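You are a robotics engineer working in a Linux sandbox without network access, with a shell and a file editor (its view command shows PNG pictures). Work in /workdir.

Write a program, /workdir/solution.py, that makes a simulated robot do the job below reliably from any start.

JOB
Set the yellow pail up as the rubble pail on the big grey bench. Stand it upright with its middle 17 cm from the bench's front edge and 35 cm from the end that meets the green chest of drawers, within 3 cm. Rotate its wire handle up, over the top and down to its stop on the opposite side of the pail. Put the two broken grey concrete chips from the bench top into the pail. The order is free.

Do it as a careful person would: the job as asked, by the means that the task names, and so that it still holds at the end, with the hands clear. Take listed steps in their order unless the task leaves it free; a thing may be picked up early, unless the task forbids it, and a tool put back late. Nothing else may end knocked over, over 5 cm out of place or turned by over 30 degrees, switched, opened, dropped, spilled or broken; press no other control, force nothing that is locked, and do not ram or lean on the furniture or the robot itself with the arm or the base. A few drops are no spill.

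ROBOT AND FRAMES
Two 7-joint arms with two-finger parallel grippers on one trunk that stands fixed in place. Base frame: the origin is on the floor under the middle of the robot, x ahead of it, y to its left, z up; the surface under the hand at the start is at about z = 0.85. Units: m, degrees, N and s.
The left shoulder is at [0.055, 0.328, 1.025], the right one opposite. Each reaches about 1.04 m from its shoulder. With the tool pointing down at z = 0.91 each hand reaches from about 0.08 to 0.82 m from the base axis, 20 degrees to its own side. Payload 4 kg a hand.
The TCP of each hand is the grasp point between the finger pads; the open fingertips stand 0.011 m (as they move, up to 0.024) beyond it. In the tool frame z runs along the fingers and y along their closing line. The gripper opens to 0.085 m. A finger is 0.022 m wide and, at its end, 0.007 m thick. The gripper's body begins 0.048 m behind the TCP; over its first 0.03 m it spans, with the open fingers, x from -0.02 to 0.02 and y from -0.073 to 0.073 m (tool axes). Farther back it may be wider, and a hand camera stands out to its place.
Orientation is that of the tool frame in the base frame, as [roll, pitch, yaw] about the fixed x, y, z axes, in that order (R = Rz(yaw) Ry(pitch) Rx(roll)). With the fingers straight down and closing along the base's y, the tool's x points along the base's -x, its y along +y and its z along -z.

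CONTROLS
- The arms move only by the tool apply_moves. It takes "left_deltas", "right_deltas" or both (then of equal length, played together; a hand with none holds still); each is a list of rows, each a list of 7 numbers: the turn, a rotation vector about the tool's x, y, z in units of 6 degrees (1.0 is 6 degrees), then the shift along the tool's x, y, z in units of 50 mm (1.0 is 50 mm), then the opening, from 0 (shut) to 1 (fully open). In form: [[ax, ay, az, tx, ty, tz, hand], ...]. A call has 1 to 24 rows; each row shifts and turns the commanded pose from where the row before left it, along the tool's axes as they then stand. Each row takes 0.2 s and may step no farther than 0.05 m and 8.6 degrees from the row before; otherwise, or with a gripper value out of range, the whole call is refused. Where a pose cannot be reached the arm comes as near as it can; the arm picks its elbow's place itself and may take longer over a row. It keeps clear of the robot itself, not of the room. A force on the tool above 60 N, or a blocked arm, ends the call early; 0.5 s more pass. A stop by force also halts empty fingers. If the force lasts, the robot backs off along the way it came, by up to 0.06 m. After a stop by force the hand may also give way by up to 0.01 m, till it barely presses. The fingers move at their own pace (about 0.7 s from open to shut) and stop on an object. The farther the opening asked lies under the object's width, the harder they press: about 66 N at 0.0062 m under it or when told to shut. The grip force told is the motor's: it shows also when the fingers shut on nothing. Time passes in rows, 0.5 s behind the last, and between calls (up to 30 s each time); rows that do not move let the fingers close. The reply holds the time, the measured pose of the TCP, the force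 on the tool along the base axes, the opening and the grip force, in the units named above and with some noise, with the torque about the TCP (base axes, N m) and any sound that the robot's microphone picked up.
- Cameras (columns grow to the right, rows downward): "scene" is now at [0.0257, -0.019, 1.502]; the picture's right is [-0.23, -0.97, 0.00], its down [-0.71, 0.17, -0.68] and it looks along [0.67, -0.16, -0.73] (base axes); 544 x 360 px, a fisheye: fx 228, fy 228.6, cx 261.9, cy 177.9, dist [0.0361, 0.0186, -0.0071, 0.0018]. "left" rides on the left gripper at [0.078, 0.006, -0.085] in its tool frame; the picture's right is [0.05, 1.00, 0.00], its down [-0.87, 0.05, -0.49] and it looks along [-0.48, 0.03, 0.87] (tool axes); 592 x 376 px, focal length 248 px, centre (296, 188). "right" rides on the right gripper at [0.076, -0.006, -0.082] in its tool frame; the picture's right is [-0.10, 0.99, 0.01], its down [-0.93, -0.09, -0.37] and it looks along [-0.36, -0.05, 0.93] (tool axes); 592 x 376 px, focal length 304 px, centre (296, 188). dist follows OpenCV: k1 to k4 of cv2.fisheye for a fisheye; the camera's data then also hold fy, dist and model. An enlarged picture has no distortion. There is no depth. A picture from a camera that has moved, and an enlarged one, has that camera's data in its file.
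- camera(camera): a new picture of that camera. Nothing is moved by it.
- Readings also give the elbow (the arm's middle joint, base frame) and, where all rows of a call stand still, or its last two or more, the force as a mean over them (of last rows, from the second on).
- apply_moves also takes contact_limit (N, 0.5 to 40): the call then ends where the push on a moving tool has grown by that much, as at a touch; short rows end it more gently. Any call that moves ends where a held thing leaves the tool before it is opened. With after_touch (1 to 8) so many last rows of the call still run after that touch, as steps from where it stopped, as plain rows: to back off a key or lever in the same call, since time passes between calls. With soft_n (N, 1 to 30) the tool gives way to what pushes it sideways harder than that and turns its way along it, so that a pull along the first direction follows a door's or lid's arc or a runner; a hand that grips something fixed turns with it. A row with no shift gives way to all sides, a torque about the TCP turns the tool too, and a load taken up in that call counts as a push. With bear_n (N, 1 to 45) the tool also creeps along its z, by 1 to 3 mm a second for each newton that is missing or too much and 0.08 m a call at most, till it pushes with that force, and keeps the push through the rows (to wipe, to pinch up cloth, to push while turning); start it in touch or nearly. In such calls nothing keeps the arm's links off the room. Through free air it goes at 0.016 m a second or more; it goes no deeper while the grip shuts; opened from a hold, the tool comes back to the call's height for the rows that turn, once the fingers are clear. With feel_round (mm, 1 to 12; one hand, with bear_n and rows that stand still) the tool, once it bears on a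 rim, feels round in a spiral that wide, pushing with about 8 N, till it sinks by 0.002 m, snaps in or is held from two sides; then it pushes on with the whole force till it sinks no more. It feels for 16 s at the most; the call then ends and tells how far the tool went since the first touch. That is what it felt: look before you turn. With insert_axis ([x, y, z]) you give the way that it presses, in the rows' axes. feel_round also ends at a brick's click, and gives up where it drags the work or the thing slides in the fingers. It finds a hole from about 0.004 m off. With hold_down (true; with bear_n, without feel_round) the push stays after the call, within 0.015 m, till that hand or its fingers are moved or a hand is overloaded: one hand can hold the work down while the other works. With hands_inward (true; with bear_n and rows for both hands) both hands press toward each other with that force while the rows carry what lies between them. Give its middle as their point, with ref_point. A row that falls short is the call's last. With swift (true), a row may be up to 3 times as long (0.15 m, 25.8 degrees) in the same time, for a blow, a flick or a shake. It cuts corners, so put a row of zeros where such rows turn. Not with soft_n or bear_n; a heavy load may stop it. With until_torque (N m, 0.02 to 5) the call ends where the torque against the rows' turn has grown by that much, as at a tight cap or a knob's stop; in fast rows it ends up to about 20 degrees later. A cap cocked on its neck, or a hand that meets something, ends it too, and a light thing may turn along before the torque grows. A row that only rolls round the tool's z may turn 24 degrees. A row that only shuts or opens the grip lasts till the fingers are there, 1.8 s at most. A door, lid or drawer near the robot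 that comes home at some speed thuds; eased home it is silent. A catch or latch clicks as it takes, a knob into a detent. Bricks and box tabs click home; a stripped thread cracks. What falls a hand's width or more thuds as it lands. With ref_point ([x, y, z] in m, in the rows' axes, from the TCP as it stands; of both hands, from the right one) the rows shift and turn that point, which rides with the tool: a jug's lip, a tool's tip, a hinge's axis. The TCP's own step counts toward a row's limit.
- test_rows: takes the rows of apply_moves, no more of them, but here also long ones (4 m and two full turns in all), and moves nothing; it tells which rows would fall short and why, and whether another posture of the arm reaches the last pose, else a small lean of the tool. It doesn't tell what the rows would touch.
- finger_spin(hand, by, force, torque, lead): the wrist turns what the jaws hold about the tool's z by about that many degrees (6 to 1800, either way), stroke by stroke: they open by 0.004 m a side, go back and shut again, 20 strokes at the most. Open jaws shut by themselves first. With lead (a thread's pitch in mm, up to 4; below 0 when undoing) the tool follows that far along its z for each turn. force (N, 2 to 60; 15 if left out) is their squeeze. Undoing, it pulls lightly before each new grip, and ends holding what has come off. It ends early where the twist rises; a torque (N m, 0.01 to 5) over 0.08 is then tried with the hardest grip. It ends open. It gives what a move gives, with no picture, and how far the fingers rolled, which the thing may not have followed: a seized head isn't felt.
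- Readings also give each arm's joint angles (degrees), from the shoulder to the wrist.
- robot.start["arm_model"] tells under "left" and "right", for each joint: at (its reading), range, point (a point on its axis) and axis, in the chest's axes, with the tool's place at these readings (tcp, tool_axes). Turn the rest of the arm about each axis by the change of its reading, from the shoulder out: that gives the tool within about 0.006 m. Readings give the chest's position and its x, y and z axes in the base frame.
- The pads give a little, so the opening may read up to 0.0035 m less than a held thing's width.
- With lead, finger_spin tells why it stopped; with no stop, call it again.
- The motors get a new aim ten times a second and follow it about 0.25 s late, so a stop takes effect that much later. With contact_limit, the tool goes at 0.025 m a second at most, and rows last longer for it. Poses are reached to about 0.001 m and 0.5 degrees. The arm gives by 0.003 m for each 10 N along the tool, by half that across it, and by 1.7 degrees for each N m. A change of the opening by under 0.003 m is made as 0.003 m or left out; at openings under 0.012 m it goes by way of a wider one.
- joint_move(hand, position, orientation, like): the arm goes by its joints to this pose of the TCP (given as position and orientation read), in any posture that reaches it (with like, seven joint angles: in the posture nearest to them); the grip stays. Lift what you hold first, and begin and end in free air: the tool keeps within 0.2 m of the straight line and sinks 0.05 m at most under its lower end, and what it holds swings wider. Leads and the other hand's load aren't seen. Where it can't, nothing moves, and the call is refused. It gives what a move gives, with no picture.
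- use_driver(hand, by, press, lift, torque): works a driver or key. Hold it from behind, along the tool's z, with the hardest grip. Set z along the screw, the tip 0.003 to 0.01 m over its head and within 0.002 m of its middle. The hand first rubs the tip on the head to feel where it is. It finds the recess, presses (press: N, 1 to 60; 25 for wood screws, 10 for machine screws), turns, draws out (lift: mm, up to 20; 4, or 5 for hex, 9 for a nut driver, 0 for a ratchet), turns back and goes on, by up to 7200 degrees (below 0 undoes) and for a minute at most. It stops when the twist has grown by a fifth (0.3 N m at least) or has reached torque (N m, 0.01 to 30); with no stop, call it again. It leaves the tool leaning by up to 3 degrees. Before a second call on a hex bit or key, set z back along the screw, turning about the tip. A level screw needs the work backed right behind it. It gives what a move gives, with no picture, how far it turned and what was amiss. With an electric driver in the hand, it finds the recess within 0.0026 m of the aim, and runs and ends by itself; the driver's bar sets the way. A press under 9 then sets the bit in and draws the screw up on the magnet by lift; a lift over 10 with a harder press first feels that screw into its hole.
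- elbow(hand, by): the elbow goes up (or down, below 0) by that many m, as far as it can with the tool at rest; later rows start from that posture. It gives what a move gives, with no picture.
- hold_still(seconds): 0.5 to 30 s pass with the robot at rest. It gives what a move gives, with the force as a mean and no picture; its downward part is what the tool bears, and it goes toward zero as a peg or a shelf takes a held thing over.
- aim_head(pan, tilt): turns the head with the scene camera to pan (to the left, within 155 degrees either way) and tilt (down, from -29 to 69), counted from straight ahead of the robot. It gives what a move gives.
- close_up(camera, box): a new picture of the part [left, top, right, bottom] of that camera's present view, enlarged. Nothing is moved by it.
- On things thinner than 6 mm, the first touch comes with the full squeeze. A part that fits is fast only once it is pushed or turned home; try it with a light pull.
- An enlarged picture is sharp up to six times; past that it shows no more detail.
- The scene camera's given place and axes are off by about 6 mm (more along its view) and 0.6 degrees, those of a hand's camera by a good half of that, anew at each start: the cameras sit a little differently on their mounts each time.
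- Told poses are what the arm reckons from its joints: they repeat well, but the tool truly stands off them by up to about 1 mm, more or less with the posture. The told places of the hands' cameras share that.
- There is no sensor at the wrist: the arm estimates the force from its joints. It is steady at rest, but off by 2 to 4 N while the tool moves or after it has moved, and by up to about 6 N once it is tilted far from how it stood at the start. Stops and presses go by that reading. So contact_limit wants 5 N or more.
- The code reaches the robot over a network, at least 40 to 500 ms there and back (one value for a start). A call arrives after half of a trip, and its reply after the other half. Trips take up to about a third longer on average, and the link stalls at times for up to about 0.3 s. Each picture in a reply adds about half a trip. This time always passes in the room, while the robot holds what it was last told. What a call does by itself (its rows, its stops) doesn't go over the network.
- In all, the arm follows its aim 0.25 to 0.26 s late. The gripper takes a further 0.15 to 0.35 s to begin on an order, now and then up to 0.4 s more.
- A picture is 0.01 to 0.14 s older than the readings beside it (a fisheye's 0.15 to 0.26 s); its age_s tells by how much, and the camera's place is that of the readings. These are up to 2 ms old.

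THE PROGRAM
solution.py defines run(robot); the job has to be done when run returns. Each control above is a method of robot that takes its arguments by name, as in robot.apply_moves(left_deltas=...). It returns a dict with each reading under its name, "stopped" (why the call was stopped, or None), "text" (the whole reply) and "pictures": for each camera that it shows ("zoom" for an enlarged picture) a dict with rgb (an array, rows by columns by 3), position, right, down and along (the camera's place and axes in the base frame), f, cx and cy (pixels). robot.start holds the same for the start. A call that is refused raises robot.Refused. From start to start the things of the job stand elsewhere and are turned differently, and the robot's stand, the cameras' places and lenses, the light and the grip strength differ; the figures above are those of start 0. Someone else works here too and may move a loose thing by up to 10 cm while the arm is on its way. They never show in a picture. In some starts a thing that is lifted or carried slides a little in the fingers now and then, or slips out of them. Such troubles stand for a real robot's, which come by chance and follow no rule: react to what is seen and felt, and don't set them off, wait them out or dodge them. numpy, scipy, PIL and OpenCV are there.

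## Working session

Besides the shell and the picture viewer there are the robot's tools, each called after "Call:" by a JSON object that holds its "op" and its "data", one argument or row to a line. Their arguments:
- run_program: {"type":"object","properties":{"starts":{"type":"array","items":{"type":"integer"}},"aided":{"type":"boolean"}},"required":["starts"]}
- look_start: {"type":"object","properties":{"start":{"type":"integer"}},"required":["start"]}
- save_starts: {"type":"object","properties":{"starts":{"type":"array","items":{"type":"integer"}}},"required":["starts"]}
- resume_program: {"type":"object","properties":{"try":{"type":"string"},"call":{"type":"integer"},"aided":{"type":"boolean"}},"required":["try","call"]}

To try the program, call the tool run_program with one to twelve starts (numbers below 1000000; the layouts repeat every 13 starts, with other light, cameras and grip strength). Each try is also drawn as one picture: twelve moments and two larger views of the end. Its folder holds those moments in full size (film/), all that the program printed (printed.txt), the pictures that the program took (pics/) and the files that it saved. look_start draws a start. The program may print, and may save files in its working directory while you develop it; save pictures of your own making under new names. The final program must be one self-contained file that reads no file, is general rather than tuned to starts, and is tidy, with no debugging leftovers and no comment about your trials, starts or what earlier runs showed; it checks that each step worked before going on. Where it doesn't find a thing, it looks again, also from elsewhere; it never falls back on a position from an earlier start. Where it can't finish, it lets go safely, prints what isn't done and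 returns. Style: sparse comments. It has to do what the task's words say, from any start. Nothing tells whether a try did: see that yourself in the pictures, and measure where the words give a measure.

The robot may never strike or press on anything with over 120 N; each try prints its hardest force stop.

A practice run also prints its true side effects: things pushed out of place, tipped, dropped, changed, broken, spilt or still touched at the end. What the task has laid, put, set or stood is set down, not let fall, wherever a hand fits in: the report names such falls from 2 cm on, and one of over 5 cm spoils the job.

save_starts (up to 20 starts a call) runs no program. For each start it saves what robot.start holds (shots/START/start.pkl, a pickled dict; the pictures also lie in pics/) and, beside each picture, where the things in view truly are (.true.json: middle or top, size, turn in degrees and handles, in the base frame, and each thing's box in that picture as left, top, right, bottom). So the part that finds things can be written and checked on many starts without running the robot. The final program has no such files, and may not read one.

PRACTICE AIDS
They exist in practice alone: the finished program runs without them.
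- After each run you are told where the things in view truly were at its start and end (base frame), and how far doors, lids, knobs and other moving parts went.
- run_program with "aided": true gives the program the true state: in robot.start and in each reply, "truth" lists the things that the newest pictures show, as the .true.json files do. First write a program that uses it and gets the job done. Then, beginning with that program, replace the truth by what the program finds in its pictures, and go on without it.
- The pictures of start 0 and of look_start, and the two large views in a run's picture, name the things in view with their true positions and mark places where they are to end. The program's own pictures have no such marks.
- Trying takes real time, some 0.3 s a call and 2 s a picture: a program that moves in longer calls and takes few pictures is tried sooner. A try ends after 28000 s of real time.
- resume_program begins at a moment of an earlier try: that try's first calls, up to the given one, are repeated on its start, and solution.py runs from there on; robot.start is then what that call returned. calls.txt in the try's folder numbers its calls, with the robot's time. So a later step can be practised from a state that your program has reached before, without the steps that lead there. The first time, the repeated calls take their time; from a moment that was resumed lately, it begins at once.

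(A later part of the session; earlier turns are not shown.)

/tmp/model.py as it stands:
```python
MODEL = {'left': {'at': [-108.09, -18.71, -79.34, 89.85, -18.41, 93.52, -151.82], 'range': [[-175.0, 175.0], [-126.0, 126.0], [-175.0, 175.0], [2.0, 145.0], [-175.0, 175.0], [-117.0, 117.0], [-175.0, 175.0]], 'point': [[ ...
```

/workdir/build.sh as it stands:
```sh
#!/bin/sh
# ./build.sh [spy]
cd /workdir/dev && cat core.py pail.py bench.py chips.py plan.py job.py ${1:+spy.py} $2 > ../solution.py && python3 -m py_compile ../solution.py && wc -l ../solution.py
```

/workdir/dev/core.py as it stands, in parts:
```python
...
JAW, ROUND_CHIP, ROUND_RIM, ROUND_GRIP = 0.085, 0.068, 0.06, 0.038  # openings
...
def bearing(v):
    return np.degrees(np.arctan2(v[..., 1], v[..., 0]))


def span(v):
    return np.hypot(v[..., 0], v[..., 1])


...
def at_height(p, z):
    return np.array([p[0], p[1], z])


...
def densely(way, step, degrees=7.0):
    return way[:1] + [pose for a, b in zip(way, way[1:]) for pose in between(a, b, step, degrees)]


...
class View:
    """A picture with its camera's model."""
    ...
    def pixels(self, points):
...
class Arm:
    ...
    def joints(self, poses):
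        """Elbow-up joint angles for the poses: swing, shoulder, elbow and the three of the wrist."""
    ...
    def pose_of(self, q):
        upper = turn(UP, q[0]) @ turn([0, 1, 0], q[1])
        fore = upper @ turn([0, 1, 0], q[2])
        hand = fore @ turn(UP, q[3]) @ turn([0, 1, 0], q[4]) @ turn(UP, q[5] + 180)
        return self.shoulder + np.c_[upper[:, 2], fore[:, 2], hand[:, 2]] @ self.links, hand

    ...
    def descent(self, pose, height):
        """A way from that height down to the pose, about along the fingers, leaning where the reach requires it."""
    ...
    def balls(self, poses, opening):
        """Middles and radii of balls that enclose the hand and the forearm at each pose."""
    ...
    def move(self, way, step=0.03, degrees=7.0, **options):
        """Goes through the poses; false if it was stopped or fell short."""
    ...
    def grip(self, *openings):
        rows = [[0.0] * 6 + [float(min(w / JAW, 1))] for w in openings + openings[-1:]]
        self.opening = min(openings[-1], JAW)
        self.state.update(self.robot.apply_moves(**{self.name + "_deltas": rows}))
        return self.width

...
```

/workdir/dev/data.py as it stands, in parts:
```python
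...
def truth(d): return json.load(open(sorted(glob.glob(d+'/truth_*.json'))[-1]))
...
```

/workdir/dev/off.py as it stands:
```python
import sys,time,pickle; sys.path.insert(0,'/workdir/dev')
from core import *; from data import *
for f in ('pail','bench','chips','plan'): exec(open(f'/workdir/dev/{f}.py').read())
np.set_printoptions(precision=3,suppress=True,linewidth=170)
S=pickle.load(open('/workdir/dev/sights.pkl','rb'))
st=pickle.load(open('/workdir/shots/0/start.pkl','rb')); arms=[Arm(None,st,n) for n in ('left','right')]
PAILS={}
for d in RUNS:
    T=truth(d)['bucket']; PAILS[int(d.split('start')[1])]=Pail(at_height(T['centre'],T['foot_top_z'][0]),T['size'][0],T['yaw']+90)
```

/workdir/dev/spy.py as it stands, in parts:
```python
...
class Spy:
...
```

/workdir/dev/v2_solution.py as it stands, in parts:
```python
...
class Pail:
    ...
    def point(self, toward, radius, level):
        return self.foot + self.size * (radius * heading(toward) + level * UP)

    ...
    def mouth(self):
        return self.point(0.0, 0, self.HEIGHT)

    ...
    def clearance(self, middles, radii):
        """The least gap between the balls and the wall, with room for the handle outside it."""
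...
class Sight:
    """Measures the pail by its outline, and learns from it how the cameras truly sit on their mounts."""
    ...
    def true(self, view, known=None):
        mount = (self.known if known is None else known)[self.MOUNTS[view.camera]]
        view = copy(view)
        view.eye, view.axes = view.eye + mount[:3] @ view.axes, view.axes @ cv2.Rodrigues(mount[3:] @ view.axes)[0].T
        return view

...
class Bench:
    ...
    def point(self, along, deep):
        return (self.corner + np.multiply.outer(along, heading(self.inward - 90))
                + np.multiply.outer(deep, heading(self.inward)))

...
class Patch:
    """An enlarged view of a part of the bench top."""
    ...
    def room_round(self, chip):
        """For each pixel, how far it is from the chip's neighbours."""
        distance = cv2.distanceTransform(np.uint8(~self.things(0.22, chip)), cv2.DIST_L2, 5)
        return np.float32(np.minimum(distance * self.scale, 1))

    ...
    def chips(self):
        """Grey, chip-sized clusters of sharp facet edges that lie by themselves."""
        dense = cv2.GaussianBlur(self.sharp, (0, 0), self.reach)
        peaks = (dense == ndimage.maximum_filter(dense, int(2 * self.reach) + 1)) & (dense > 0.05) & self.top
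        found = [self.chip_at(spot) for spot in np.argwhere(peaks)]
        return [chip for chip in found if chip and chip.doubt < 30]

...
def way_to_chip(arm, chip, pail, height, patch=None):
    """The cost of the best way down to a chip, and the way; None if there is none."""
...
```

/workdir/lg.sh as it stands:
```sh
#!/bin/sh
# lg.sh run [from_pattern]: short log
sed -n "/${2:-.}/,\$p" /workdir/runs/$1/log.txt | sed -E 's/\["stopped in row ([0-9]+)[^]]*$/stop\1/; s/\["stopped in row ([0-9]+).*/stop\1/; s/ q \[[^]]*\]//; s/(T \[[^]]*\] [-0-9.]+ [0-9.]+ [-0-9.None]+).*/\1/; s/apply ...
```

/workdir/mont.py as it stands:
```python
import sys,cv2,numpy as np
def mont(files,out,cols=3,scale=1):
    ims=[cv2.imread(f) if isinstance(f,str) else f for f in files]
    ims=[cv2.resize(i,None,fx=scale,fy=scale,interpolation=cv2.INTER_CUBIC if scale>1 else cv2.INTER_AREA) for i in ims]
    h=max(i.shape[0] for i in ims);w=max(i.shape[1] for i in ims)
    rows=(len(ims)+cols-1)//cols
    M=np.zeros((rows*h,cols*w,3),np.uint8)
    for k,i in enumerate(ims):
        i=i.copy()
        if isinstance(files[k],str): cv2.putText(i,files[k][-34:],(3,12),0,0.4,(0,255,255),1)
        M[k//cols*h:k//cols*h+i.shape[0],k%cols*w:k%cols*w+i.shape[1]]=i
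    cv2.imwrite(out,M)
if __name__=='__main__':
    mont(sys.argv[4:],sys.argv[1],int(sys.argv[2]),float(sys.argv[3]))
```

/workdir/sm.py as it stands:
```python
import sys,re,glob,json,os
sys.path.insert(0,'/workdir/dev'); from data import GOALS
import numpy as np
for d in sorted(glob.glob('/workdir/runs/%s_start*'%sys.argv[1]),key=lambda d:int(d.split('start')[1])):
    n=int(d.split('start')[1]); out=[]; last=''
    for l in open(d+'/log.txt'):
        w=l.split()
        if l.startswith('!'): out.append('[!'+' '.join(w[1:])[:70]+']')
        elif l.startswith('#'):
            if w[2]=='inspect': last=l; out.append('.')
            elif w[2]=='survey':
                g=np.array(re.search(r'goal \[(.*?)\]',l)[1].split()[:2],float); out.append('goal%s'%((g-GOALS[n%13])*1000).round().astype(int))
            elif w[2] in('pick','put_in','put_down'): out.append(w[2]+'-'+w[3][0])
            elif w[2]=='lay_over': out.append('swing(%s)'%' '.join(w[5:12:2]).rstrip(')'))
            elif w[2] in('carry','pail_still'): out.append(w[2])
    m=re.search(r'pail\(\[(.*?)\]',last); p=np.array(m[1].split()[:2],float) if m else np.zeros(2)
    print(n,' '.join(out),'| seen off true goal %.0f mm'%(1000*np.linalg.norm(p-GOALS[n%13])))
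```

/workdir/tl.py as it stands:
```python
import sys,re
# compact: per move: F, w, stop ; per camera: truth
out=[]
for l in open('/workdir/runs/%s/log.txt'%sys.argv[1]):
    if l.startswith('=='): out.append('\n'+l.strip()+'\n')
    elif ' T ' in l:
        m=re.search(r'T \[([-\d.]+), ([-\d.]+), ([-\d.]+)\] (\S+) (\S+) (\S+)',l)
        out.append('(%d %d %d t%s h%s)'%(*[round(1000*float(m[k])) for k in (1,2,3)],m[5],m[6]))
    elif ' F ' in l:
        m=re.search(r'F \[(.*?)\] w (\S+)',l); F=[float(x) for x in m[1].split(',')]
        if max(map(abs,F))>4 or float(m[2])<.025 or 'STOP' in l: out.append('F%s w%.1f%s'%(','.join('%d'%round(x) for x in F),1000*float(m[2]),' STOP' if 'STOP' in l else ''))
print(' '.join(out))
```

Call:
{"op": "run_program", "data": {
  "starts": [107,110,111,112,113,114,115,116],
  "aided": true
}}

```text
start 107: the program ran to its end; ended at 448 s after 168 calls; force stops 0; side effects: none; picture: runs/019_start107/film.png
truly, at the start (base frame, m): bucket middle [0.613, -0.282, 0.986], turned -177.0 degrees; main bench top [0.905, -0.317, 0.848], turned -86.0 degrees; second bucket handle middle [0.606, -0.144, 1.097], turned to 93.0 degrees (shut 93.0, open -93.0); concrete chip middle [0.876, -0.112, 0.861], turned -153.0 degrees; concrete chip middle [0.543, 0.062, 0.86], turned -123.0 degrees; rebound hammer plunger middle [0.726, 0.316, 0.873], slid to -0.0 (shut 0.0, open 0.06)
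truly, at the end (base frame, m): bucket middle [0.609, 0.257, 0.986], turned 179.0 degrees; main bench top [0.905, -0.317, 0.848], turned -86.0 degrees; second bucket handle middle [0.608, 0.119, 1.097], turned to -93.0 degrees (shut 93.0, open -93.0); concrete chip middle [0.611, 0.2, 0.865], turned -25.0 degrees; concrete chip middle [0.585, 0.258, 0.864], turned -117.0 degrees
truly, parts that move: second bucket handle turns from 93 (shut) to -93 (open) degrees: 93 at the start, -93 to 93 on the way, -93 at the end; rebound hammer plunger slides from 0 (shut) to 60 (open) mm: -0 at the start, -0 to -0 on the way, -0 at the end; ultrasonic pulse tester sliding probe slides from 0 (shut) to 46 (open) mm: 0 at the start, 0 to 0 on the way, 0 at the end; bench scale tare button slides from 0 (shut) to 2 (open) mm: -0 at the start, -0 to -0 on the way, -0 at the end; cube height gauge jaw slides from 0 (shut) to 80 (open) mm: 0.3 at the start, 0.3 to 0.3 on the way, 0.3 at the end
The pail stands in its place, with its handle laid over and both chips in it.

start 110: the program ran to its end; ended at 415 s after 161 calls; force stops 0; side effects: none; picture: runs/019_start110/film.png
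truly, at the start (base frame, m): bucket middle [0.637, -0.221, 0.982], turned -178.0 degrees; second bucket handle middle [0.632, -0.085, 1.09], turned to 93.0 degrees (shut 93.0, open -93.0); concrete chip middle [0.831, 0.077, 0.858], turned -48.0 degrees; concrete chip middle [0.63, -0.01, 0.857], turned 8.0 degrees; probe thermometer middle [0.541, -0.592, 0.855], turned -103.0 degrees
truly, at the end (base frame, m): bucket middle [0.627, 0.291, 0.982], turned -179.0 degrees; main bench top [0.898, -0.295, 0.845], turned -87.0 degrees; second bucket handle middle [0.629, 0.154, 1.09], turned to -93.0 degrees (shut 93.0, open -93.0); concrete chip middle [0.626, 0.344, 0.862], turned -156.0 degrees; concrete chip middle [0.611, 0.29, 0.862], turned -124.0 degrees
truly, parts that move: second bucket handle turns from 93 (shut) to -93 (open) degrees: 93 at the start, -93 to 93 on the way, -93 at the end; rebound hammer plunger slides from 0 (shut) to 60 (open) mm: -0 at the start, -0 to -0 on the way, -0 at the end; ultrasonic pulse tester sliding probe slides from 0 (shut) to 46 (open) mm: 0 at the start, 0 to 0 on the way, 0 at the end; bench scale tare button slides from 0 (shut) to 2 (open) mm: -0 at the start, -0 to -0 on the way, -0 at the end; cube height gauge jaw slides from 0 (shut) to 80 (open) mm: 0.3 at the start, 0.3 to 0.3 on the way, 0.3 at the end
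The pail stands in its place, with its handle laid over and both chips in it.

start 111: the program ran to its end; ended at 1068 s after 423 calls; force stops 0; side effects: spilled 3 ml or g; something was spilt; picture: runs/019_start111/film.png
truly, at the start (base frame, m): bucket middle [0.573, -0.268, 0.986], turned 88.0 degrees; concrete chip middle [0.806, -0.114, 0.859], turned -176.0 degrees; concrete chip middle [0.487, -0.079, 0.858], turned 94.0 degrees; probe thermometer middle [0.406, -0.666, 0.856], turned -131.0 degrees
truly, at the end (base frame, m): bucket middle [0.566, 0.216, 0.986], turned 177.0 degrees; main bench top [0.79, -0.396, 0.846], turned -91.0 degrees; second bucket handle middle [0.558, 0.076, 1.098], turned to -93.0 degrees (shut 93.0, open -93.0); concrete chip middle [0.49, 0.19, 0.863], turned -137.0 degrees; concrete chip middle [0.567, 0.197, 0.863], turned 121.0 degrees
truly, parts that move: second bucket handle turns from 93 (shut) to -93 (open) degrees: 93 at the start, -93 to 93 on the way, -93 at the end; rebound hammer plunger slides from 0 (shut) to 60 (open) mm: -0 at the start, -0 to -0 on the way, -0 at the end; ultrasonic pulse tester sliding probe slides from 0 (shut) to 46 (open) mm: 0 at the start, 0 to 0 on the way, 0 at the end; bench scale tare button slides from 0 (shut) to 2 (open) mm: -0 at the start, -0 to -0 on the way, -0 at the end; cube height gauge jaw slides from 0 (shut) to 80 (open) mm: 0.3 at the start, 0.3 to 0.3 on the way, 0.3 at the end
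Trouble: the hand met something near the chip
Trouble: the hand met something near the chip
Trouble: the hand met something near the chip
Trouble: the hand met something near the chip
Trouble: the hand met something near the chip
Trouble: the hand met something near the chip
Trouble: the chip slipped out
Trouble: the hand met something near the chip
Trouble: the hand met something near the chip
Trouble: the hand met something near the chip
Trouble: the hand met something near the chip
Trouble: the hand met something near the chip
Trouble: the hand met something near the chip
Trouble: the hand met something near the chip
The pail stands in its place, with its handle laid over and both chips in it.

start 112: the program ran to its end; ended at 353 s after 153 calls; force stops 0; side effects: none; picture: runs/019_start112/film.png
truly, at the start (base frame, m): bucket middle [0.599, 0.176, 0.979], turned 109.0 degrees; main bench top [0.851, 0.245, 0.844], turned -50.0 degrees; concrete chip middle [0.504, 0.431, 0.857], turned -32.0 degrees; concrete chip middle [0.305, 0.307, 0.857], turned 28.0 degrees; mould oil pot middle [0.615, 0.567, 0.867], turned -59.0 degrees
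truly, at the end (base frame, m): bucket middle [0.294, 0.545, 0.979], turned -145.0 degrees; main bench top [0.851, 0.245, 0.844], turned -50.0 degrees; second bucket handle middle [0.372, 0.435, 1.086], turned to -93.0 degrees (shut 93.0, open -93.0); concrete chip middle [0.294, 0.522, 0.861], turned 81.0 degrees; concrete chip middle [0.277, 0.555, 0.861], turned 64.0 degrees; rebound hammer middle [0.334, 0.829, 0.871], turned -26.0 degrees
truly, parts that move: second bucket handle turns from 93 (shut) to -93 (open) degrees: 93 at the start, -93 to 93 on the way, -93 at the end; rebound hammer plunger slides from 0 (shut) to 60 (open) mm: -0 at the start, -0 to -0 on the way, -0 at the end; ultrasonic pulse tester sliding probe slides from 0 (shut) to 46 (open) mm: 0 at the start, 0 to 0 on the way, 0 at the end; cube height gauge jaw slides from 0 (shut) to 80 (open) mm: 0.3 at the start, 0.3 to 0.3 on the way, 0.3 at the end
Trouble: the handle did not come all the way
The pail stands in its place, with its handle laid over and both chips in it.

start 113: the program ran to its end; ended at 377 s after 168 calls; force stops 0; side effects: none; picture: runs/019_start113/film.png
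truly, at the start (base frame, m): bucket middle [0.586, -0.307, 0.967], turned -79.0 degrees; second bucket handle middle [0.464, -0.332, 1.066], turned to 93.0 degrees (shut 93.0, open -93.0); concrete chip middle [0.762, -0.004, 0.855], turned 79.0 degrees; concrete chip middle [0.641, -0.079, 0.854], turned -42.0 degrees; probe thermometer middle [0.53, -0.673, 0.852], turned -82.0 degrees
truly, at the end (base frame, m): bucket middle [0.592, 0.261, 0.967], turned -1.0 degrees; main bench top [0.849, -0.326, 0.842], turned -89.0 degrees; second bucket handle middle [0.595, 0.385, 1.066], turned to -93.0 degrees (shut 93.0, open -93.0); concrete chip middle [0.551, 0.269, 0.859], turned -2.0 degrees; concrete chip middle [0.588, 0.24, 0.858], turned -75.0 degrees
truly, parts that move: second bucket handle turns from 93 (shut) to -93 (open) degrees: 93 at the start, -93 to 93 on the way, -93 at the end; rebound hammer plunger slides from 0 (shut) to 60 (open) mm: -0 at the start, -0 to -0 on the way, -0 at the end; ultrasonic pulse tester sliding probe slides from 0 (shut) to 46 (open) mm: 0 at the start, 0 to 0 on the way, 0 at the end; bench scale tare button slides from 0 (shut) to 2 (open) mm: -0 at the start, -0 to -0 on the way, -0 at the end; cube height gauge jaw slides from 0 (shut) to 80 (open) mm: 0.3 at the start, 0.3 to 0.3 on the way, 0.3 at the end
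The pail stands in its place, with its handle laid over and both chips in it.

start 114: the program ran to its end; ended at 488 s after 214 calls; force stops 0; side effects: none; picture: runs/019_start114/film.png
truly, at the start (base frame, m): bucket middle [0.714, -0.25, 0.969], turned 97.0 degrees; concrete chip middle [0.634, -0.033, 0.859], turned -83.0 degrees; concrete chip middle [0.488, 0.087, 0.858], turned 92.0 degrees; probe thermometer middle [0.515, -0.688, 0.856], turned -112.0 degrees
truly, at the end (base frame, m): bucket middle [0.628, 0.276, 0.969], turned 173.0 degrees; main bench top [0.863, -0.332, 0.846], turned -90.0 degrees; second bucket handle middle [0.613, 0.153, 1.067], turned to -93.0 degrees (shut 93.0, open -93.0); concrete chip middle [0.648, 0.284, 0.863], turned 33.0 degrees; concrete chip middle [0.62, 0.249, 0.862], turned -152.0 degrees
truly, parts that move: second bucket handle turns from 93 (shut) to -93 (open) degrees: 93 at the start, -93 to 93 on the way, -93 at the end; rebound hammer plunger slides from 0 (shut) to 60 (open) mm: -0 at the start, -0 to -0 on the way, -0 at the end; ultrasonic pulse tester sliding probe slides from 0 (shut) to 46 (open) mm: 0 at the start, 0 to 0 on the way, 0 at the end; bench scale tare button slides from 0 (shut) to 2 (open) mm: -0 at the start, -0 to -0 on the way, -0 at the end
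Trouble: the fingers did not get far enough round the handle's grip
The pail stands in its place, with its handle laid over and both chips in it.

start 115: the program ran to its end; ended at 376 s after 161 calls; force stops 0; side effects: none; picture: runs/019_start115/film.png
truly, at the start (base frame, m): bucket middle [0.582, -0.282, 0.991], turned -156.0 degrees; main bench top [0.834, -0.327, 0.851], turned -86.0 degrees; second bucket handle middle [0.526, -0.153, 1.104], turned to 93.0 degrees (shut 93.0, open -93.0); concrete chip middle [0.845, -0.071, 0.862], turned -128.0 degrees; concrete chip middle [0.633, -0.085, 0.862], turned -23.0 degrees; rebound hammer plunger middle [0.633, 0.389, 0.876], slid to -0.0 (shut 0.0, open 0.06); probe thermometer middle [0.477, -0.661, 0.861], turned -113.0 degrees
truly, at the end (base frame, m): bucket middle [0.555, 0.251, 0.991], turned 175.0 degrees; main bench top [0.834, -0.327, 0.851], turned -86.0 degrees; second bucket handle middle [0.544, 0.111, 1.104], turned to -93.0 degrees (shut 93.0, open -93.0); concrete chip middle [0.577, 0.306, 0.867], turned 152.0 degrees; concrete chip middle [0.535, 0.259, 0.866], turned 173.0 degrees
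truly, parts that move: second bucket handle turns from 93 (shut) to -93 (open) degrees: 93 at the start, -93 to 93 on the way, -93 at the end; rebound hammer plunger slides from 0 (shut) to 60 (open) mm: -0 at the start, -0 to -0 on the way, -0 at the end; ultrasonic pulse tester sliding probe slides from 0 (shut) to 46 (open) mm: 0 at the start, 0 to 0 on the way, 0 at the end; bench scale tare button slides from 0 (shut) to 2 (open) mm: -0 at the start, -0 to -0 on the way, -0 at the end; cube height gauge jaw slides from 0 (shut) to 80 (open) mm: 0.3 at the start, 0.3 to 0.3 on the way, 0.3 at the end
Trouble: the handle did not come all the way
The pail stands in its place, with its handle laid over and both chips in it.

start 116: the program ran to its end; ended at 382 s after 165 calls; force stops 0; side effects: none; picture: runs/019_start116/film.png
truly, at the start (base frame, m): bucket middle [0.525, -0.439, 0.979], turned 166.0 degrees; main bench top [0.822, -0.403, 0.84], turned -91.0 degrees; second bucket handle middle [0.559, -0.304, 1.09], turned to 93.0 degrees (shut 93.0, open -93.0); concrete chip middle [0.67, -0.013, 0.853], turned 20.0 degrees; concrete chip middle [0.609, 0.006, 0.852], turned -52.0 degrees; probe thermometer middle [0.465, -0.715, 0.85], turned -91.0 degrees
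truly, at the end (base frame, m): bucket middle [0.603, 0.198, 0.979], turned 172.0 degrees; main bench top [0.822, -0.403, 0.84], turned -91.0 degrees; second bucket handle middle [0.583, 0.06, 1.09], turned to -93.0 degrees (shut 93.0, open -93.0); concrete chip middle [0.612, 0.178, 0.857], turned 124.0 degrees; concrete chip middle [0.575, 0.201, 0.856], turned -13.0 degrees
truly, parts that move: second bucket handle turns from 93 (shut) to -93 (open) degrees: 93 at the start, -93 to 93 on the way, -93 at the end; rebound hammer plunger slides from 0 (shut) to 60 (open) mm: -0 at the start, -0 to -0 on the way, -0 at the end; ultrasonic pulse tester sliding probe slides from 0 (shut) to 46 (open) mm: 0 at the start, 0 to 0 on the way, 0 at the end; bench scale tare button slides from 0 (shut) to 2 (open) mm: -0 at the start, -0 to -0 on the way, -0 at the end; cube height gauge jaw slides from 0 (shut) to 80 (open) mm: 0.3 at the start, 0.3 to 0.3 on the way, 0.3 at the end
The pail stands in its place, with its handle laid over and both chips in it.
```

```bash
cd /workdir && export OMP_NUM_THREADS=1 && cp solution.py dev/v2_solution.py; python3 sm.py 019
```

```text
107 . goal[ 1 -3] pick-r put_in-r . pick-r put_in-r . carry . swing(48 0.0025 17 89) . | seen off true goal 18 mm
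110 . goal[-2 -4] pick-r put_in-r . pick-r put_in-r . carry . swing(48 0.0025 18 91) . | seen off true goal 1 mm
111 . goal[ 0 -3] pick-r put_in-r . [!85 pick the hand met something near the chip] . [!103 pick the hand met something near the chip] . [!121 pick the hand met something near the chip] . [!139 pick the hand met something near the chip] . [!157 pick the hand met something near the chip] . [!175 pick the hand met something near the chip] . [!196 pick the chip slipped out] . [!214 pick the hand met something near the chip] . [!232 pick the hand met something near the chip] . [!250 pick the hand met something near the chip] . [!268 pick the hand met something near the chip] . [!286 pick the hand met something near the chip] . [!304 pick the hand met something near the chip] . [!322 pick the hand met something near the chip] . pick-r put_in-r . carry . swing(44 0.0025 10 86) . | seen off true goal 6 mm
112 . goal[2 0] pick-l put_in-l . pick-l put_in-l . carry . [!146 lay_over the handle did not come all the way] . | seen off true goal 14 mm
113 . goal[-1 -1] pick-r put_in-r . pick-r put_in-r . carry . swing(48 0.0025 17 -91) . | seen off true goal 12 mm
114 . goal[-2  2] pick-r put_in-r . pick-r put_in-r . carry . carry . [!181 lay_over the fingers did not get far enough round the handle's gri] . swing(44 0.0045 18 84) . | seen off true goal 10 mm
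115 . goal[-5 -1] pick-r put_in-r . pick-r put_in-r . carry . [!154 lay_over the handle did not come all the way] . | seen off true goal 3 mm
116 . goal[2 0] pick-r put_in-r . pick-r put_in-r . carry . swing(40 0.0025 11 81) . | seen off true goal 12 mm
```

```bash
cd /workdir && ./lg.sh 019_start111 'survey' | grep -B4 -E '^!' | grep -v '^--' | head -48 | cut -c1-130
```

```text
  82 201.3 r [0.6943 -0.0071 1.1977] F [-1.0 -0.1 -0.1] w 0.0684  
  83 204.5 r [0.7576 -0.0652 1.0051] F [-0.7 -1.8 -0.7] w 0.0684  
  84 211.1 r [0.7968 -0.1062 0.8841] F [1.4 -1.0 -0.5] w 0.0684 stop15
  85 215.3 r [0.6958 -0.0046 1.1979] F [-1.4 2.5 0.1] w 0.0684  
! 85 pick the hand met something near the chip
  100 247.8 r [0.693 -0.0061 1.1999] F [-0.5 -1.4 -2.7] w 0.0684  
  101 250.1 r [0.756 -0.0664 1.0041] F [-1.2 0.5 -1.6] w 0.0684  
  102 256.6 r [0.796 -0.1052 0.884] F [-0.4 -1.6 -1.7] w 0.0684 stop15
  103 259.9 r [0.692 -0.0058 1.1982] F [-1.8 0.3 -0.4] w 0.0684  
! 103 pick the hand met something near the chip
  118 292.4 r [0.6929 -0.0062 1.1998] F [-1.1 -0.7 -0.7] w 0.0684  
  119 294.9 r [0.756 -0.0669 1.0047] F [-0.4 0.6 -0.4] w 0.0684  
  120 301.8 r [0.7979 -0.1069 0.8811] F [-1.3 1.1 0.3] w 0.0684 stop15
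  121 305.4 r [0.6947 -0.0036 1.1989] F [-1.3 0.6 1.4] w 0.0684  
! 121 pick the hand met something near the chip
  136 338.6 r [0.6924 -0.0062 1.2001] F [-0.5 0.0 -2.4] w 0.0684  
  137 340.9 r [0.7565 -0.0667 1.004] F [-1.2 -0.1 1.0] w 0.0684  
  138 347.7 r [0.8001 -0.1072 0.8803] F [-1.1 1.5 2.2] w 0.0684 stop15
  139 351.4 r [0.6925 -0.0044 1.1986] F [0.4 -0.2 -0.9] w 0.0684  
! 139 pick the hand met something near the chip
  154 384.5 r [0.6927 -0.0065 1.1988] F [-1.1 -2.3 -0.7] w 0.0684  
  155 387.7 r [0.7561 -0.0647 1.0045] F [-0.2 -1.5 0.7] w 0.0684  
  156 394.6 r [0.7991 -0.1073 0.8806] F [-1.8 -0.2 1.9] w 0.0684 stop15
  157 398.2 r [0.6945 -0.0021 1.1968] F [-2.1 -0.1 0.1] w 0.0684  
! 157 pick the hand met something near the chip
  172 432.4 r [0.693 -0.0054 1.1996] F [-0.3 -0.8 -0.2] w 0.0684  
  173 435.6 r [0.7573 -0.065 1.0044] F [-1.0 1.9 -0.5] w 0.0684  
  174 442.4 r [0.7987 -0.107 0.8802] F [-1.9 0.1 0.2] w 0.0684 stop15
  175 446.0 r [0.6927 -0.0031 1.1975] F [0.7 -1.3 -1.0] w 0.0684  
! 175 pick the hand met something near the chip
  193 490.7 r [0.8009 -0.1055 0.8851] F [-2.8 2.3 10.9] w 0.0276  
  194 492.0 r [0.7742 -0.0854 0.9371] F [0.1 -0.7 -2.9] w 0.0 ['stopped in row 3 (right hand): the held thing left the tool; the c
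  195 498.3 r [0.6931 -0.0041 1.1873] F [-0.5 1.4 -0.9] w 0.0  
  196 499.4 r [0.6897 -0.0022 1.1981] F [-2.7 -0.4 0.9] w 0.0  
! 196 pick the chip slipped out
  211 532.1 r [0.6902 -0.0056 1.1988] F [-1.1 -0.7 -1.0] w 0.0681  
  212 534.5 r [0.7534 -0.0653 1.0062] F [-0.3 2.1 -2.1] w 0.0681  
  213 540.3 r [0.7887 -0.0986 0.8996] F [-2.0 -0.2 0.7] w 0.0681 stop13
  214 543.4 r [0.6904 -0.004 1.1985] F [0.7 -0.4 0.9] w 0.0681  
! 214 pick the hand met something near the chip
  229 576.4 r [0.691 -0.0052 1.1995] F [-2.1 0.5 -0.1] w 0.0681  
  230 578.9 r [0.7527 -0.0659 1.0063] F [-1.3 0.8 -0.2] w 0.0681  
  231 585.1 r [0.7928 -0.1027 0.8888] F [-2.1 -0.2 0.2] w 0.0681 stop15
  232 588.6 r [0.689 -0.0036 1.1982] F [-1.9 -1.1 -0.8] w 0.0681  
! 232 pick the hand met something near the chip
  247 621.8 r [0.6896 -0.0053 1.2] F [0.8 0.7 -0.1] w 0.0681  
  248 625.0 r [0.7536 -0.0651 1.0052] F [-1.9 0.4 -1.6] w 0.0681  
  249 631.5 r [0.7932 -0.1039 0.8851] F [0.2 0.5 -0.5] w 0.0681 stop15
```

```bash
cd /workdir && python3 - <<'E'
import glob,json
fs=[f for f in sorted(glob.glob('runs/019_start111/pics/*_zoom.png'))]
h=[f for f in fs if json.load(open(f[:-4]+'.json'))['position'][2]<1.42]
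import os
print(len(h)); os.system('python3 mont.py v/m.png 3 0.8 '+' '.join([h[1],h[8],h[-1]]))
E
grep -E '^  84 ' runs/019_start111/log.txt | cut -c100-400
```

```text
16
 -96] ["stopped in row 15 (right hand): the force on the tool changed by as much as was asked; the commanded pose now lies on the row's line, as far along as the tool g"] STOP
```

View /workdir/v/m.png

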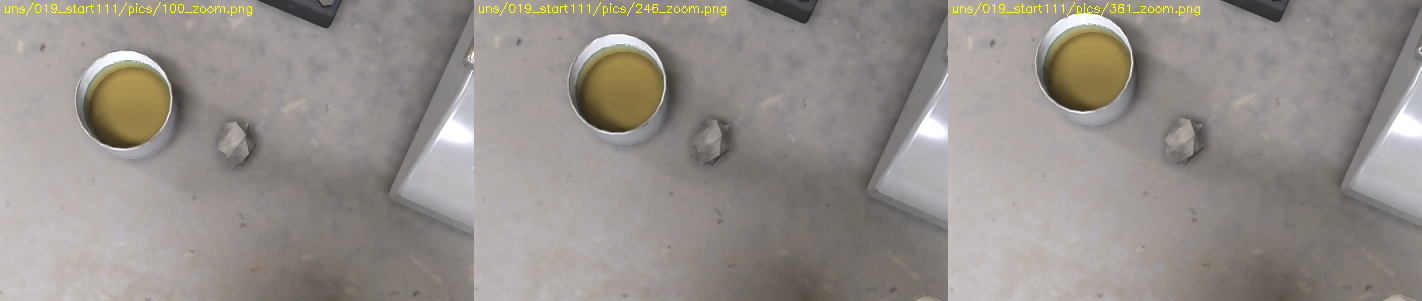

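```bash
cd /workdir && export OMP_NUM_THREADS=1 && cat > /tmp/c.py <<'E'
exec(open('/workdir/dev/off.py').read())
d='/workdir/runs/019_start111/'; J=json.load(open(sorted(glob.glob(d+'sight_*.json'))[1]))
sg=Sight(); sg.known=np.array(J['known']); pail=Pail(np.array(J['pail'][:3]),*J['pail'][3:])
b=Bench(np.zeros(3),INWARD[7]); b=Bench(at_height(np.r_[GOALS[7],0]-b.point(.35,.17),sg.level),INWARD[7])
patch=Patch(sg.true(View(pic(d+'pics/100_zoom.png'),'right')),b)
chip=min(patch.chips(),key=lambda c:c.doubt); print(chip)
room=patch.room_round(chip)
im=patch.view.rgb[...,::-1].copy(); im[room==0]=(im[room==0]*.5+(0,0,120)).astype(np.uint8)
for arm,col in zip(arms,((255,0,0),(0,160,0))):
    r=way_to_chip(arm,chip,pail,pail.mouth[2]+.07,patch)
    if not r: continue
    cost,way=r; ax=way[-1][1]; print(arm.name,cost,'spin',bearing(ax[:,0])-bearing(chip.middle-arm.shoulder),'tilt',np.degrees(np.arccos(-ax[2,2])),span(chip.middle-arm.shoulder))
    m,rr=arm.balls(way[-1:],ROUND_CHIP)
    for p,r in zip(m[0],rr):
        if p[2]-r<sg.level+.075:
            uv=patch.view.pixels(p); cv2.circle(im,tuple(map(int,uv)),int(r*patch.view.focal[0]/np.linalg.norm(p-patch.view.eye)),col,1)
cv2.imwrite('/workdir/v/m.png',im); print(patch.view.eye,patch.view.axes[2])
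E
python3 /tmp/c.py; python3 -c "
import json;T=json.load(open('runs/019_start112/truth.json'));print([ (k,v['size']) for k,v in T.items() if 'pot' in k])
T=json.load(open('runs/019_start111/truth.json'));print([ (k,v.get('centre'),v.get('size')) for k,v in T.items() if 'centre' in v and abs(v['centre'][1])<.6 and 'bucket' not in k])"
```

```text
Chip(middle=array([ 0.808, -0.117,  0.858]), lengthwise=np.float64(-162.19956410040515), oblong=np.float64(0.008991242926392501), doubt=np.float64(2.643844645722606))
left 20.45301435662064 spin -15.000000000000004 tilt 48.0 0.8713551557633682
right 20.963259598515645 spin -60.0 tilt 48.00000000000001 0.7780876725630017
[ 0.726 -0.14   1.323] [-0.056  0.045 -0.997]
[('mould oil pot', [0.08, 0.08, 0.045])]
[('concrete chip0.042', [0.49, 0.19, 0.863], [0.042, 0.033, 0.026]), ('concrete chip0.036', [0.567, 0.197, 0.863], [0.036, 0.029, 0.025]), ('rebound hammer', [0.831, 0.347, 0.873], [0.24, 0.052, 0.054]), ('mould oil pot', [0.813, -0.028, 0.868], [0.08, 0.08, 0.045]), ('rebound hammer plunger', [0.894, 0.208, 0.871], None), ('ultrasonic pulse tester sliding probe', [0.984, 0.195, 0.91], None), ('mould of fresh concrete', [0.738, -0.584, 0.902], [0.144, 0.144, 0.113]), ('bench scale tare button', [0.843, -0.457, 0.91], None), ('bench scale', [0.988, -0.4, 1.056], [0.32, 0.36, 0.42]), ('cube height gauge jaw', [1.071, -0.062, 1.065], None)]
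```

View /workdir/v/m.png

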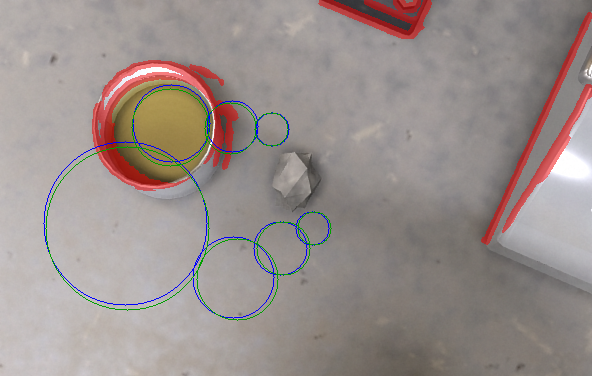

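```bash
cd /workdir && for s in 112 115; do grep -B7 -A0 -E '^! .*lay_over' runs/019_start$s/log.txt | sed -E 's/(T \[[^]]*\] [-0-9.]+ [0-9.]+ [-0-9.None]+).*/\1/; s/, / /g' | cut -c1-330; done; for s in 107 113; do echo; ./lg.sh 019_start$s 'choose_place' | grep -E 'T \[|^#|stop' | cut -c1-110 | awk '{k=$0; sub(/^ *[0-9]+ [a-z]+ [a-z]+ /,"",k); if(k!=p) print; p=k}'; done; ./lg.sh 019_start114 'choose_place' | grep -E '^#|^!| w 0.01' | cut -c1-110; python3 -c "
import json;print(json.load(open('runs/019_start114/truth.json'))['bucket'])"
```

```text
  140 close_up scene T [0.294 0.544 0.979] -145.0 0 93.0
  141 325.9 apply l [0.1855 0.6754 1.0845] F [0.6 0.2 0.8] w 0.0204 q [-125 40 -13 111 -60 100 58]  
  142 329.2 apply l [0.1901 0.6686 1.1422] F [2.1 1.2 0.3] w 0.0204 q [-125 24 -13 107 -58 100 58]  
  143 camera left T [0.294 0.542 0.979] -145.0 0 73.4
  144 335.0 apply l [0.3565 0.4325 1.2055] F [0.0 1.2 5.4] w 0.0204 q [-123 -81 -16 115 -53 82 75]  
  145 337.5 apply l [0.3568 0.4322 1.205] F [-1.4 2.0 0.7] w 0.0381 q [-123 -81 -16 115 -53 82 75]  
  146 339.6 apply l [0.3732 0.4117 1.2286] F [-1.8 1.9 0.8] w 0.0381 q [-124 -78 -16 107 -52 87 69]  
! 146 lay_over the handle did not come all the way
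  148 close_up scene T [0.553 0.24 0.991] 176.0 0 93.0
  149 350.2 apply l [0.5554 0.4198 1.1027] F [-1.7 0.6 2.1] w 0.0216 q [-56 40 -12 106 -81 90 53]  
  150 354.2 apply l [0.5559 0.411 1.1661] F [-1.5 0.3 0.7] w 0.0212 q [-53 24 -9 101 -75 83 46]  
  151 camera left T [0.553 0.24 0.991] 175.0 0 72.0
  152 360.0 apply l [0.5324 0.1064 1.2333] F [0.0 -2.1 1.2] w 0.0061 q [26 25 -47 78 77 101 -44] ['stopped in row 24 (left hand): the held thing left the tool; the commanded pose is now the measured one'] STOP
  153 361.6 apply l [0.5319 0.1067 1.2336] F [-0.4 -0.2 0.9] w 0.0382 q [26 25 -47 78 77 101 -44]  
  154 363.4 apply l [0.5314 0.0798 1.2577] F [-0.9 0.7 0.2] w 0.0382 q [32 28 -46 69 80 106 -40]  
! 154 lay_over the handle did not come all the way

# 110 choose_place [] -> [[0.6148 0.2594 0.848 ] 0.0160]
  114 cu scene T [0.613 -0.282 0.986] -177.0 0 93.0
  122 camera right T [0.612 0.255 0.999] -180.0 3 93.0
  123 324.5 r [0.6764 0.1388 1.1083] F [1.9 -0.4 -3.3] w 0.0099 stop11
  124 camera right T [0.611 0.257 0.989] 180.0 1 93.0
# 126 carry [] -> None
  132 camera left T [0.613 0.256 0.986] 180.0 0 93.0
# 141 inspect pail([0.613  0.2554 0.8481] s0.2927 yaw179.0) side 180 in [[-0.    -0.059] [-0.024 -0.001]] off 
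  146 cu scene T [0.613 0.256 0.986] 180.0 0 93.0
  157 camera left T [0.612 0.256 0.986] 180.0 0 72.7
# 162 lay_over swing(left lean 48 bite 0.0025 ease 17 side 89) -> None
  164 camera left T [0.609 0.257 0.986] 179.0 0 -93.0
# 168 inspect pail([0.6093 0.2571 0.8481] s0.2928 yaw-179.2) side 0 in [[-0.    -0.059] [-0.024 -0.001]] off 0
# end cpu 17

# 109 choose_place [] -> [[0.5974 0.2685 0.8422] 0.0160]
  114 cu scene T [0.586 -0.307 0.967] -79.0 0 93.0
  123 camera left T [0.595 0.268 0.982] -3.0 1 93.0
  124 277.5 l [0.5124 0.3576 1.0695] F [0.6 -0.1 -3.2] w 0.0086 stop9
  125 camera left T [0.595 0.267 0.967] -2.0 0 93.0
# 127 carry [] -> None
  130 camera left T [0.595 0.268 0.967] -2.0 0 93.0
# 139 inspect pail([0.5944 0.2674 0.8421] s0.2625 yaw-1.3) side 180 in [[-0.003 -0.022] [-0.042  0.007]] off 0
  145 cu scene T [0.595 0.268 0.967] -2.0 0 93.0
  156 camera left T [0.594 0.267 0.967] -2.0 0 72.9
# 161 lay_over swing(left lean 48 bite 0.0025 ease 17 side -91) -> None
  163 camera left T [0.592 0.261 0.967] -1.0 0 -93.0
# 168 inspect pail([0.5916 0.2602 0.8422] s0.2623 yaw-1.1) side 0 in [[-0.003 -0.021] [-0.042  0.006]] off 0.0
# end cpu 15
# 111 choose_place [] -> [[0.622  0.27   0.8459] 0.0160]
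# 128 carry [] -> None
# 142 inspect pail([0.5998 0.2587 0.8461] s0.2628 yaw173.5) side 180 in [[-0.009 -0.027] [0.02  0.007]] off 0.
# 142 choose_place [] -> [[0.622  0.27   0.8459] 0.0160]
# 159 carry [] -> None
# 165 inspect pail([0.6215 0.2732 0.846 ] s0.2627 yaw173.8) side 180 in [[-0.008 -0.027] [0.02  0.008]] off 0.
  179 408.1 l [0.6298 0.4327 1.0686] F [-3.1 1.6 0.0] w 0.0179  
! 181 lay_over the fingers did not get far enough round the handle's grip
# 187 inspect pail([0.6217 0.2725 0.846 ] s0.2626 yaw174.4) side 180 in [[-0.009 -0.027] [0.019 0.008]] off 0.
  201 454.0 l [0.6277 0.4302 1.0691] F [-3.5 0.8 0.9] w 0.0188  
  202 457.8 l [0.6275 0.4225 1.1236] F [-4.1 0.8 1.9] w 0.0188  
  204 463.5 l [0.6018 0.1581 1.1829] F [-1.4 3.8 1.9] w 0.0179  
  205 465.2 l [0.5964 0.1234 1.1209] F [-1.2 4.5 -0.2] w 0.0179  
  206 468.1 l [0.5976 0.1159 1.0726] F [0.1 4.4 -1.4] w 0.0176  
# 208 lay_over swing(left lean 44 bite 0.0045 ease 18 side 84) -> None
# 214 inspect pail([0.6277 0.2769 0.846 ] s0.2625 yaw173.7) side 0 in [[-0.008 -0.027] [0.02  0.007]] off 0.00
# end cpu 25
{'name': 'bucket', 'centre': [0.628, 0.276, 0.969], 'size': [0.26, 0.256, 0.246], 'yaw': 173.0, 'tilt': 0, 'foot_top_z': [0.846, 1.092]}
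```

```bash
cd /workdir && export OMP_NUM_THREADS=1 && cat > bite.py <<'E'
import sys,re,glob,json,numpy as np
for d in sorted(glob.glob('/workdir/runs/%s_start*'%sys.argv[1])):
    L=open(d+'/log.txt').read().split('\n'); size=json.load(open(d+'/truth.json'))['bucket']['size'][0]; lev=json.load(open(d+'/truth.json'))['bucket']['foot_top_z'][0]
    for i,l in enumerate(L):
        if re.match(r'[#!] \d+ lay_over',l):
            j=max(k for k in range(i) if 'inspect' in L[k]); m=re.search(r'pail\(\[(.*?)\] s(\S+) yaw(\S+)\)',L[j]); p=np.array(m[1].split(),float); s=float(m[2]); a=np.radians(float(m[3])-90); out=np.array([np.cos(a),np.sin(a)])
            Ts=[re.search(r' T \[(.*?)\] \S+ (\S+)',x) for x in L[j:i+8]]; Ts=[t for t in Ts if t]; T=[np.array(t[1].split(','),float) for t in Ts]
            ws=[float(w[1]) for x in L[j:i] if (w:=re.search(r' w (0\.0[012]\d*)',x))]
            print(d[-4:],'size %.3f %+.1f lev %+.1f'%(size,1000*(s-size),1000*(p[2]-lev)),'bite err %+.1f'%(1000*((T[0][:2]-p[:2])@out+.52*(size-s))),'def',[round(1000*(w-.0732*size),1) for w in ws],'moved',(1000*(T[-1]-T[0])[:2]).round(),'tilt',max(t[2] for t in Ts),l[0],'side %d'%np.degrees(a))
E
python3 bite.py 019; ./lg.sh 019_start114 'choose_place' | sed -n '9,18p' | cut -c1-100
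```

```text
t107 size 0.292 +0.7 lev +0.1 bite err +0.2 def [0.2, 0.2, -0.7, -0.7, -0.7] moved [-4.  1.] tilt 0 # side 89
t110 size 0.288 +0.2 lev -0.4 bite err -0.7 def [0.2, 0.2, -0.8, -0.8, -1.2] moved [1. 3.] tilt 0 # side -269
t111 size 0.296 +0.5 lev -0.4 bite err +0.6 def [-0.1, -0.1, -1.6, -2.8, -7.6] moved [ 2. 11.] tilt 0 # side 86
t112 size 0.285 -2.2 lev +0.0 bite err +1.0 def [-0.5, -0.5, -0.5] moved [0. 1.] tilt 0 ! side -234
t113 size 0.263 -0.5 lev +0.1 bite err -0.4 def [-0.2, -0.2, -0.6, -1.4, -1.8] moved [-3. -7.] tilt 0 # side -91
t114 size 0.260 +2.7 lev +0.0 bite err -2.5 def [-1.1] moved [0. 0.] tilt 0 ! side 83
t114 size 0.260 +2.6 lev +0.0 bite err -1.8 def [-0.2, -0.2, -1.1, -1.1, -1.4] moved [6. 4.] tilt 0 # side 84
t115 size 0.298 +1.2 lev -0.9 bite err -1.4 def [-0.2, -0.6, -15.7] moved [ 2. 11.] tilt 0 ! side 85
t116 size 0.293 +1.7 lev -0.5 bite err +0.1 def [0.2, 0.2, -1.0, -2.2, -3.4] moved [1. 5.] tilt 0 # side 81
  123 281.9 r [0.5099 0.2208 1.0841] F [1.9 -0.2 -4.9] w 0.0073  
  124 camera right T [0.621 0.269 0.983] 174.0 1 93.0
  125 284.5 r [0.5097 0.2206 1.0698] F [1.3 -1.2 -1.0] w 0.0073  
  126 camera right T [0.621 0.269 0.97] 173.0 0 93.0
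  127 289.1 r [0.5102 0.2213 1.0688] F [0.5 -1.0 0.8] w 0.0599  
  128 291.7 r [0.5087 0.1772 1.1636] F [1.8 0.2 -0.6] w 0.0599  
# 128 carry [] -> None
  129 297.3 r [0.5587 -0.5214 1.2073] F [1.3 0.3 -0.3] w 0.0599  
  130 302.3 r [0.08 -0.7197 1.2252] F [-1.1 0.7 1.2] w 0.0599  
  131 308.6 l [0.5072 0.4952 1.2749] F [-1.9 1.6 0.5] w 0.0848  
```

```bash
cd /workdir && export OMP_NUM_THREADS=1 && cat > dev/t8.py <<'E'

def run(robot):
    spy = Spy(robot)
    state = dict(robot.start)
    state.setdefault('arm_model', MODEL); state.setdefault('chest position', [0, 0, 1.025])
    state.update(spy.hold_still(seconds=0.5))
    arm = Arm(spy, state, 'right')
    arm.grip(*np.linspace(arm.width, ROUND_RIM, 9)[1:]); spy.camera(camera='right')
    for pose in densely([arm.pose] + arm.descent(arm.pose, 1.165)[-2::-1], 0.02)[1:]:
        arm.move([pose], .012); spy.camera(camera='right')
E
cat /tmp/model.py >> dev/t8.py; ./build.sh spy t8.py
```

```text
1200 ../solution.py
```

Call:
{"op": "resume_program", "data": {
  "try": "019_start114",
  "call": 126,
  "aided": true
}}

```text
start 114: the program ran to its end; ended at 299 s after 19 calls; force stops 0; side effects: none; picture: runs/020_start114/film.png
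truly, at the start (base frame, m): bucket middle [0.714, -0.25, 0.969], turned 97.0 degrees; concrete chip middle [0.634, -0.033, 0.859], turned -83.0 degrees; concrete chip middle [0.488, 0.087, 0.858], turned 92.0 degrees; probe thermometer middle [0.515, -0.688, 0.856], turned -112.0 degrees
truly, at the end (base frame, m): bucket middle [0.62, 0.268, 0.969], turned 173.0 degrees; main bench top [0.863, -0.332, 0.846], turned -90.0 degrees; second bucket handle middle [0.635, 0.391, 1.067], turned to 93.0 degrees (shut 93.0, open -93.0); concrete chip middle [0.641, 0.277, 0.863], turned 32.0 degrees; concrete chip middle [0.614, 0.243, 0.862], turned -152.0 degrees
truly, parts that move: rebound hammer plunger slides from 0 (shut) to 60 (open) mm: -0 at the start, -0 to -0 on the way, -0 at the end; ultrasonic pulse tester sliding probe slides from 0 (shut) to 46 (open) mm: 0 at the start, 0 to 0 on the way, 0 at the end; bench scale tare button slides from 0 (shut) to 2 (open) mm: -0 at the start, -0 to -0 on the way, -0 at the end; second bucket handle turns from 93 (shut) to -93 (open) degrees: 93 at the start, 93 to 93 on the way, 93 at the end
```

```bash
cd /workdir && python3 tl.py 020_start114; ./lg.sh 019_start114 'choose_place' | sed -n '19,21p' | cut -c1-100
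```

```text
(620 268 969 t0 h93.0) (620 268 969 t0 h93.0) (620 268 969 t0 h93.0) (620 268 969 t0 h93.0) (620 268 969 t0 h93.0) (620 268 969 t0 h93.0) (620 268 969 t0 h93.0) (620 268 969 t0 h93.0) (620 268 969 t0 h93.0)
  132 311.1 l [0.5624 0.3224 1.2947] F [-1.5 0.7 -0.5] w 0.0848  
  133 camera left T [0.6 0.258 0.969] 173.0 0 93.0
  134 316.7 l [0.5546 0.2507 1.2947] F [-1.2 3.1 0.5] w 0.0848  
```

```bash
cd /workdir && export OMP_NUM_THREADS=1 && grep -E '^  1(2[6-9]|3[0-2]) ' runs/019_start114/log.txt | grep apply | cut -c1-150; python3 - <<'E'
exec(open('/workdir/dev/off.py').read())
arm=arms[1]; pail=Pail(np.array([.62,.268,.846]),.26,263)
p=pic(sorted(glob.glob('/workdir/runs/020_start114/pics/*_right.png'))[-1])
C=np.array([[-.10,.99,.01],[-.93,-.09,-.37],[-.36,-.05,.93]]); A=np.array([p['right'],p['down'],p['along']]).T@C; u,_,v=np.linalg.svd(A); A=u@v
a,b=arm.joints([(np.array([.5087,.1772,1.1636]),A),arm.rest]); print(a,b)
way=[arm.pose_of(q) for q in np.linspace(a,b,14)]; way=[(at_height(p,max(p[2],1.1636)),x) for p,x in way]
m,r=arm.balls(way,.06); print([round(pail.clearance(x,r),3) for x in m])
E
ls runs/019_start114/film
```

```text
  127 289.1 apply r [0.5102, 0.2213, 1.0688] F [0.5, -1.0, 0.8] w 0.0599 q [27, 54, -60, 40, 34, 78, 55]  
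  128 291.7 apply r [0.5087, 0.1772, 1.1636] F [1.8, 0.2, -0.6] w 0.0599 q [27, 48, -61, 28, 31, 91, 59]  
  129 297.3 apply r [0.5587, -0.5214, 1.2073] F [1.3, 0.3, -0.3] w 0.0599 q [-47, 30, -48, 47, 17, 97, 21]  
  130 302.3 apply r [0.08, -0.7197, 1.2252] F [-1.1, 0.7, 1.2] w 0.0599 q [-103, 10, -20, 64, 4, 102, -3]  
  131 308.6 apply l [0.5072, 0.4952, 1.2749] F [-1.9, 1.6, 0.5] w 0.0848 q [-46, 20, -28, 46, -6, 103, 59]  
  132 311.1 apply l [0.5624, 0.3224, 1.2947] F [-1.5, 0.7, -0.5] w 0.0848 q [-29, 24, -37, 38, -4, 103, 78]  
[ 42.754  54.397   0.     13.64  111.686 -73.511] [-87.      8.53   64.43   -0.    102.041  -0.   ]
[np.float64(0.051), np.float64(0.077), np.float64(0.161), np.float64(0.258), np.float64(0.359), np.float64(0.459), np.float64(0.553), np.float64(0.635), np.float64(0.709), np.float64(0.744), np.float64(0.767), np.float64(0.781), np.float64(0.787), np.float64(0.785)]
00_0s.png
01_26s.png
02_50s.png
03_63s.png
04_88s.png
05_124s.png
06_167s.png
07_218s.png
08_276s.png
09_326s.png
10_404s.png
11_488s.png
```

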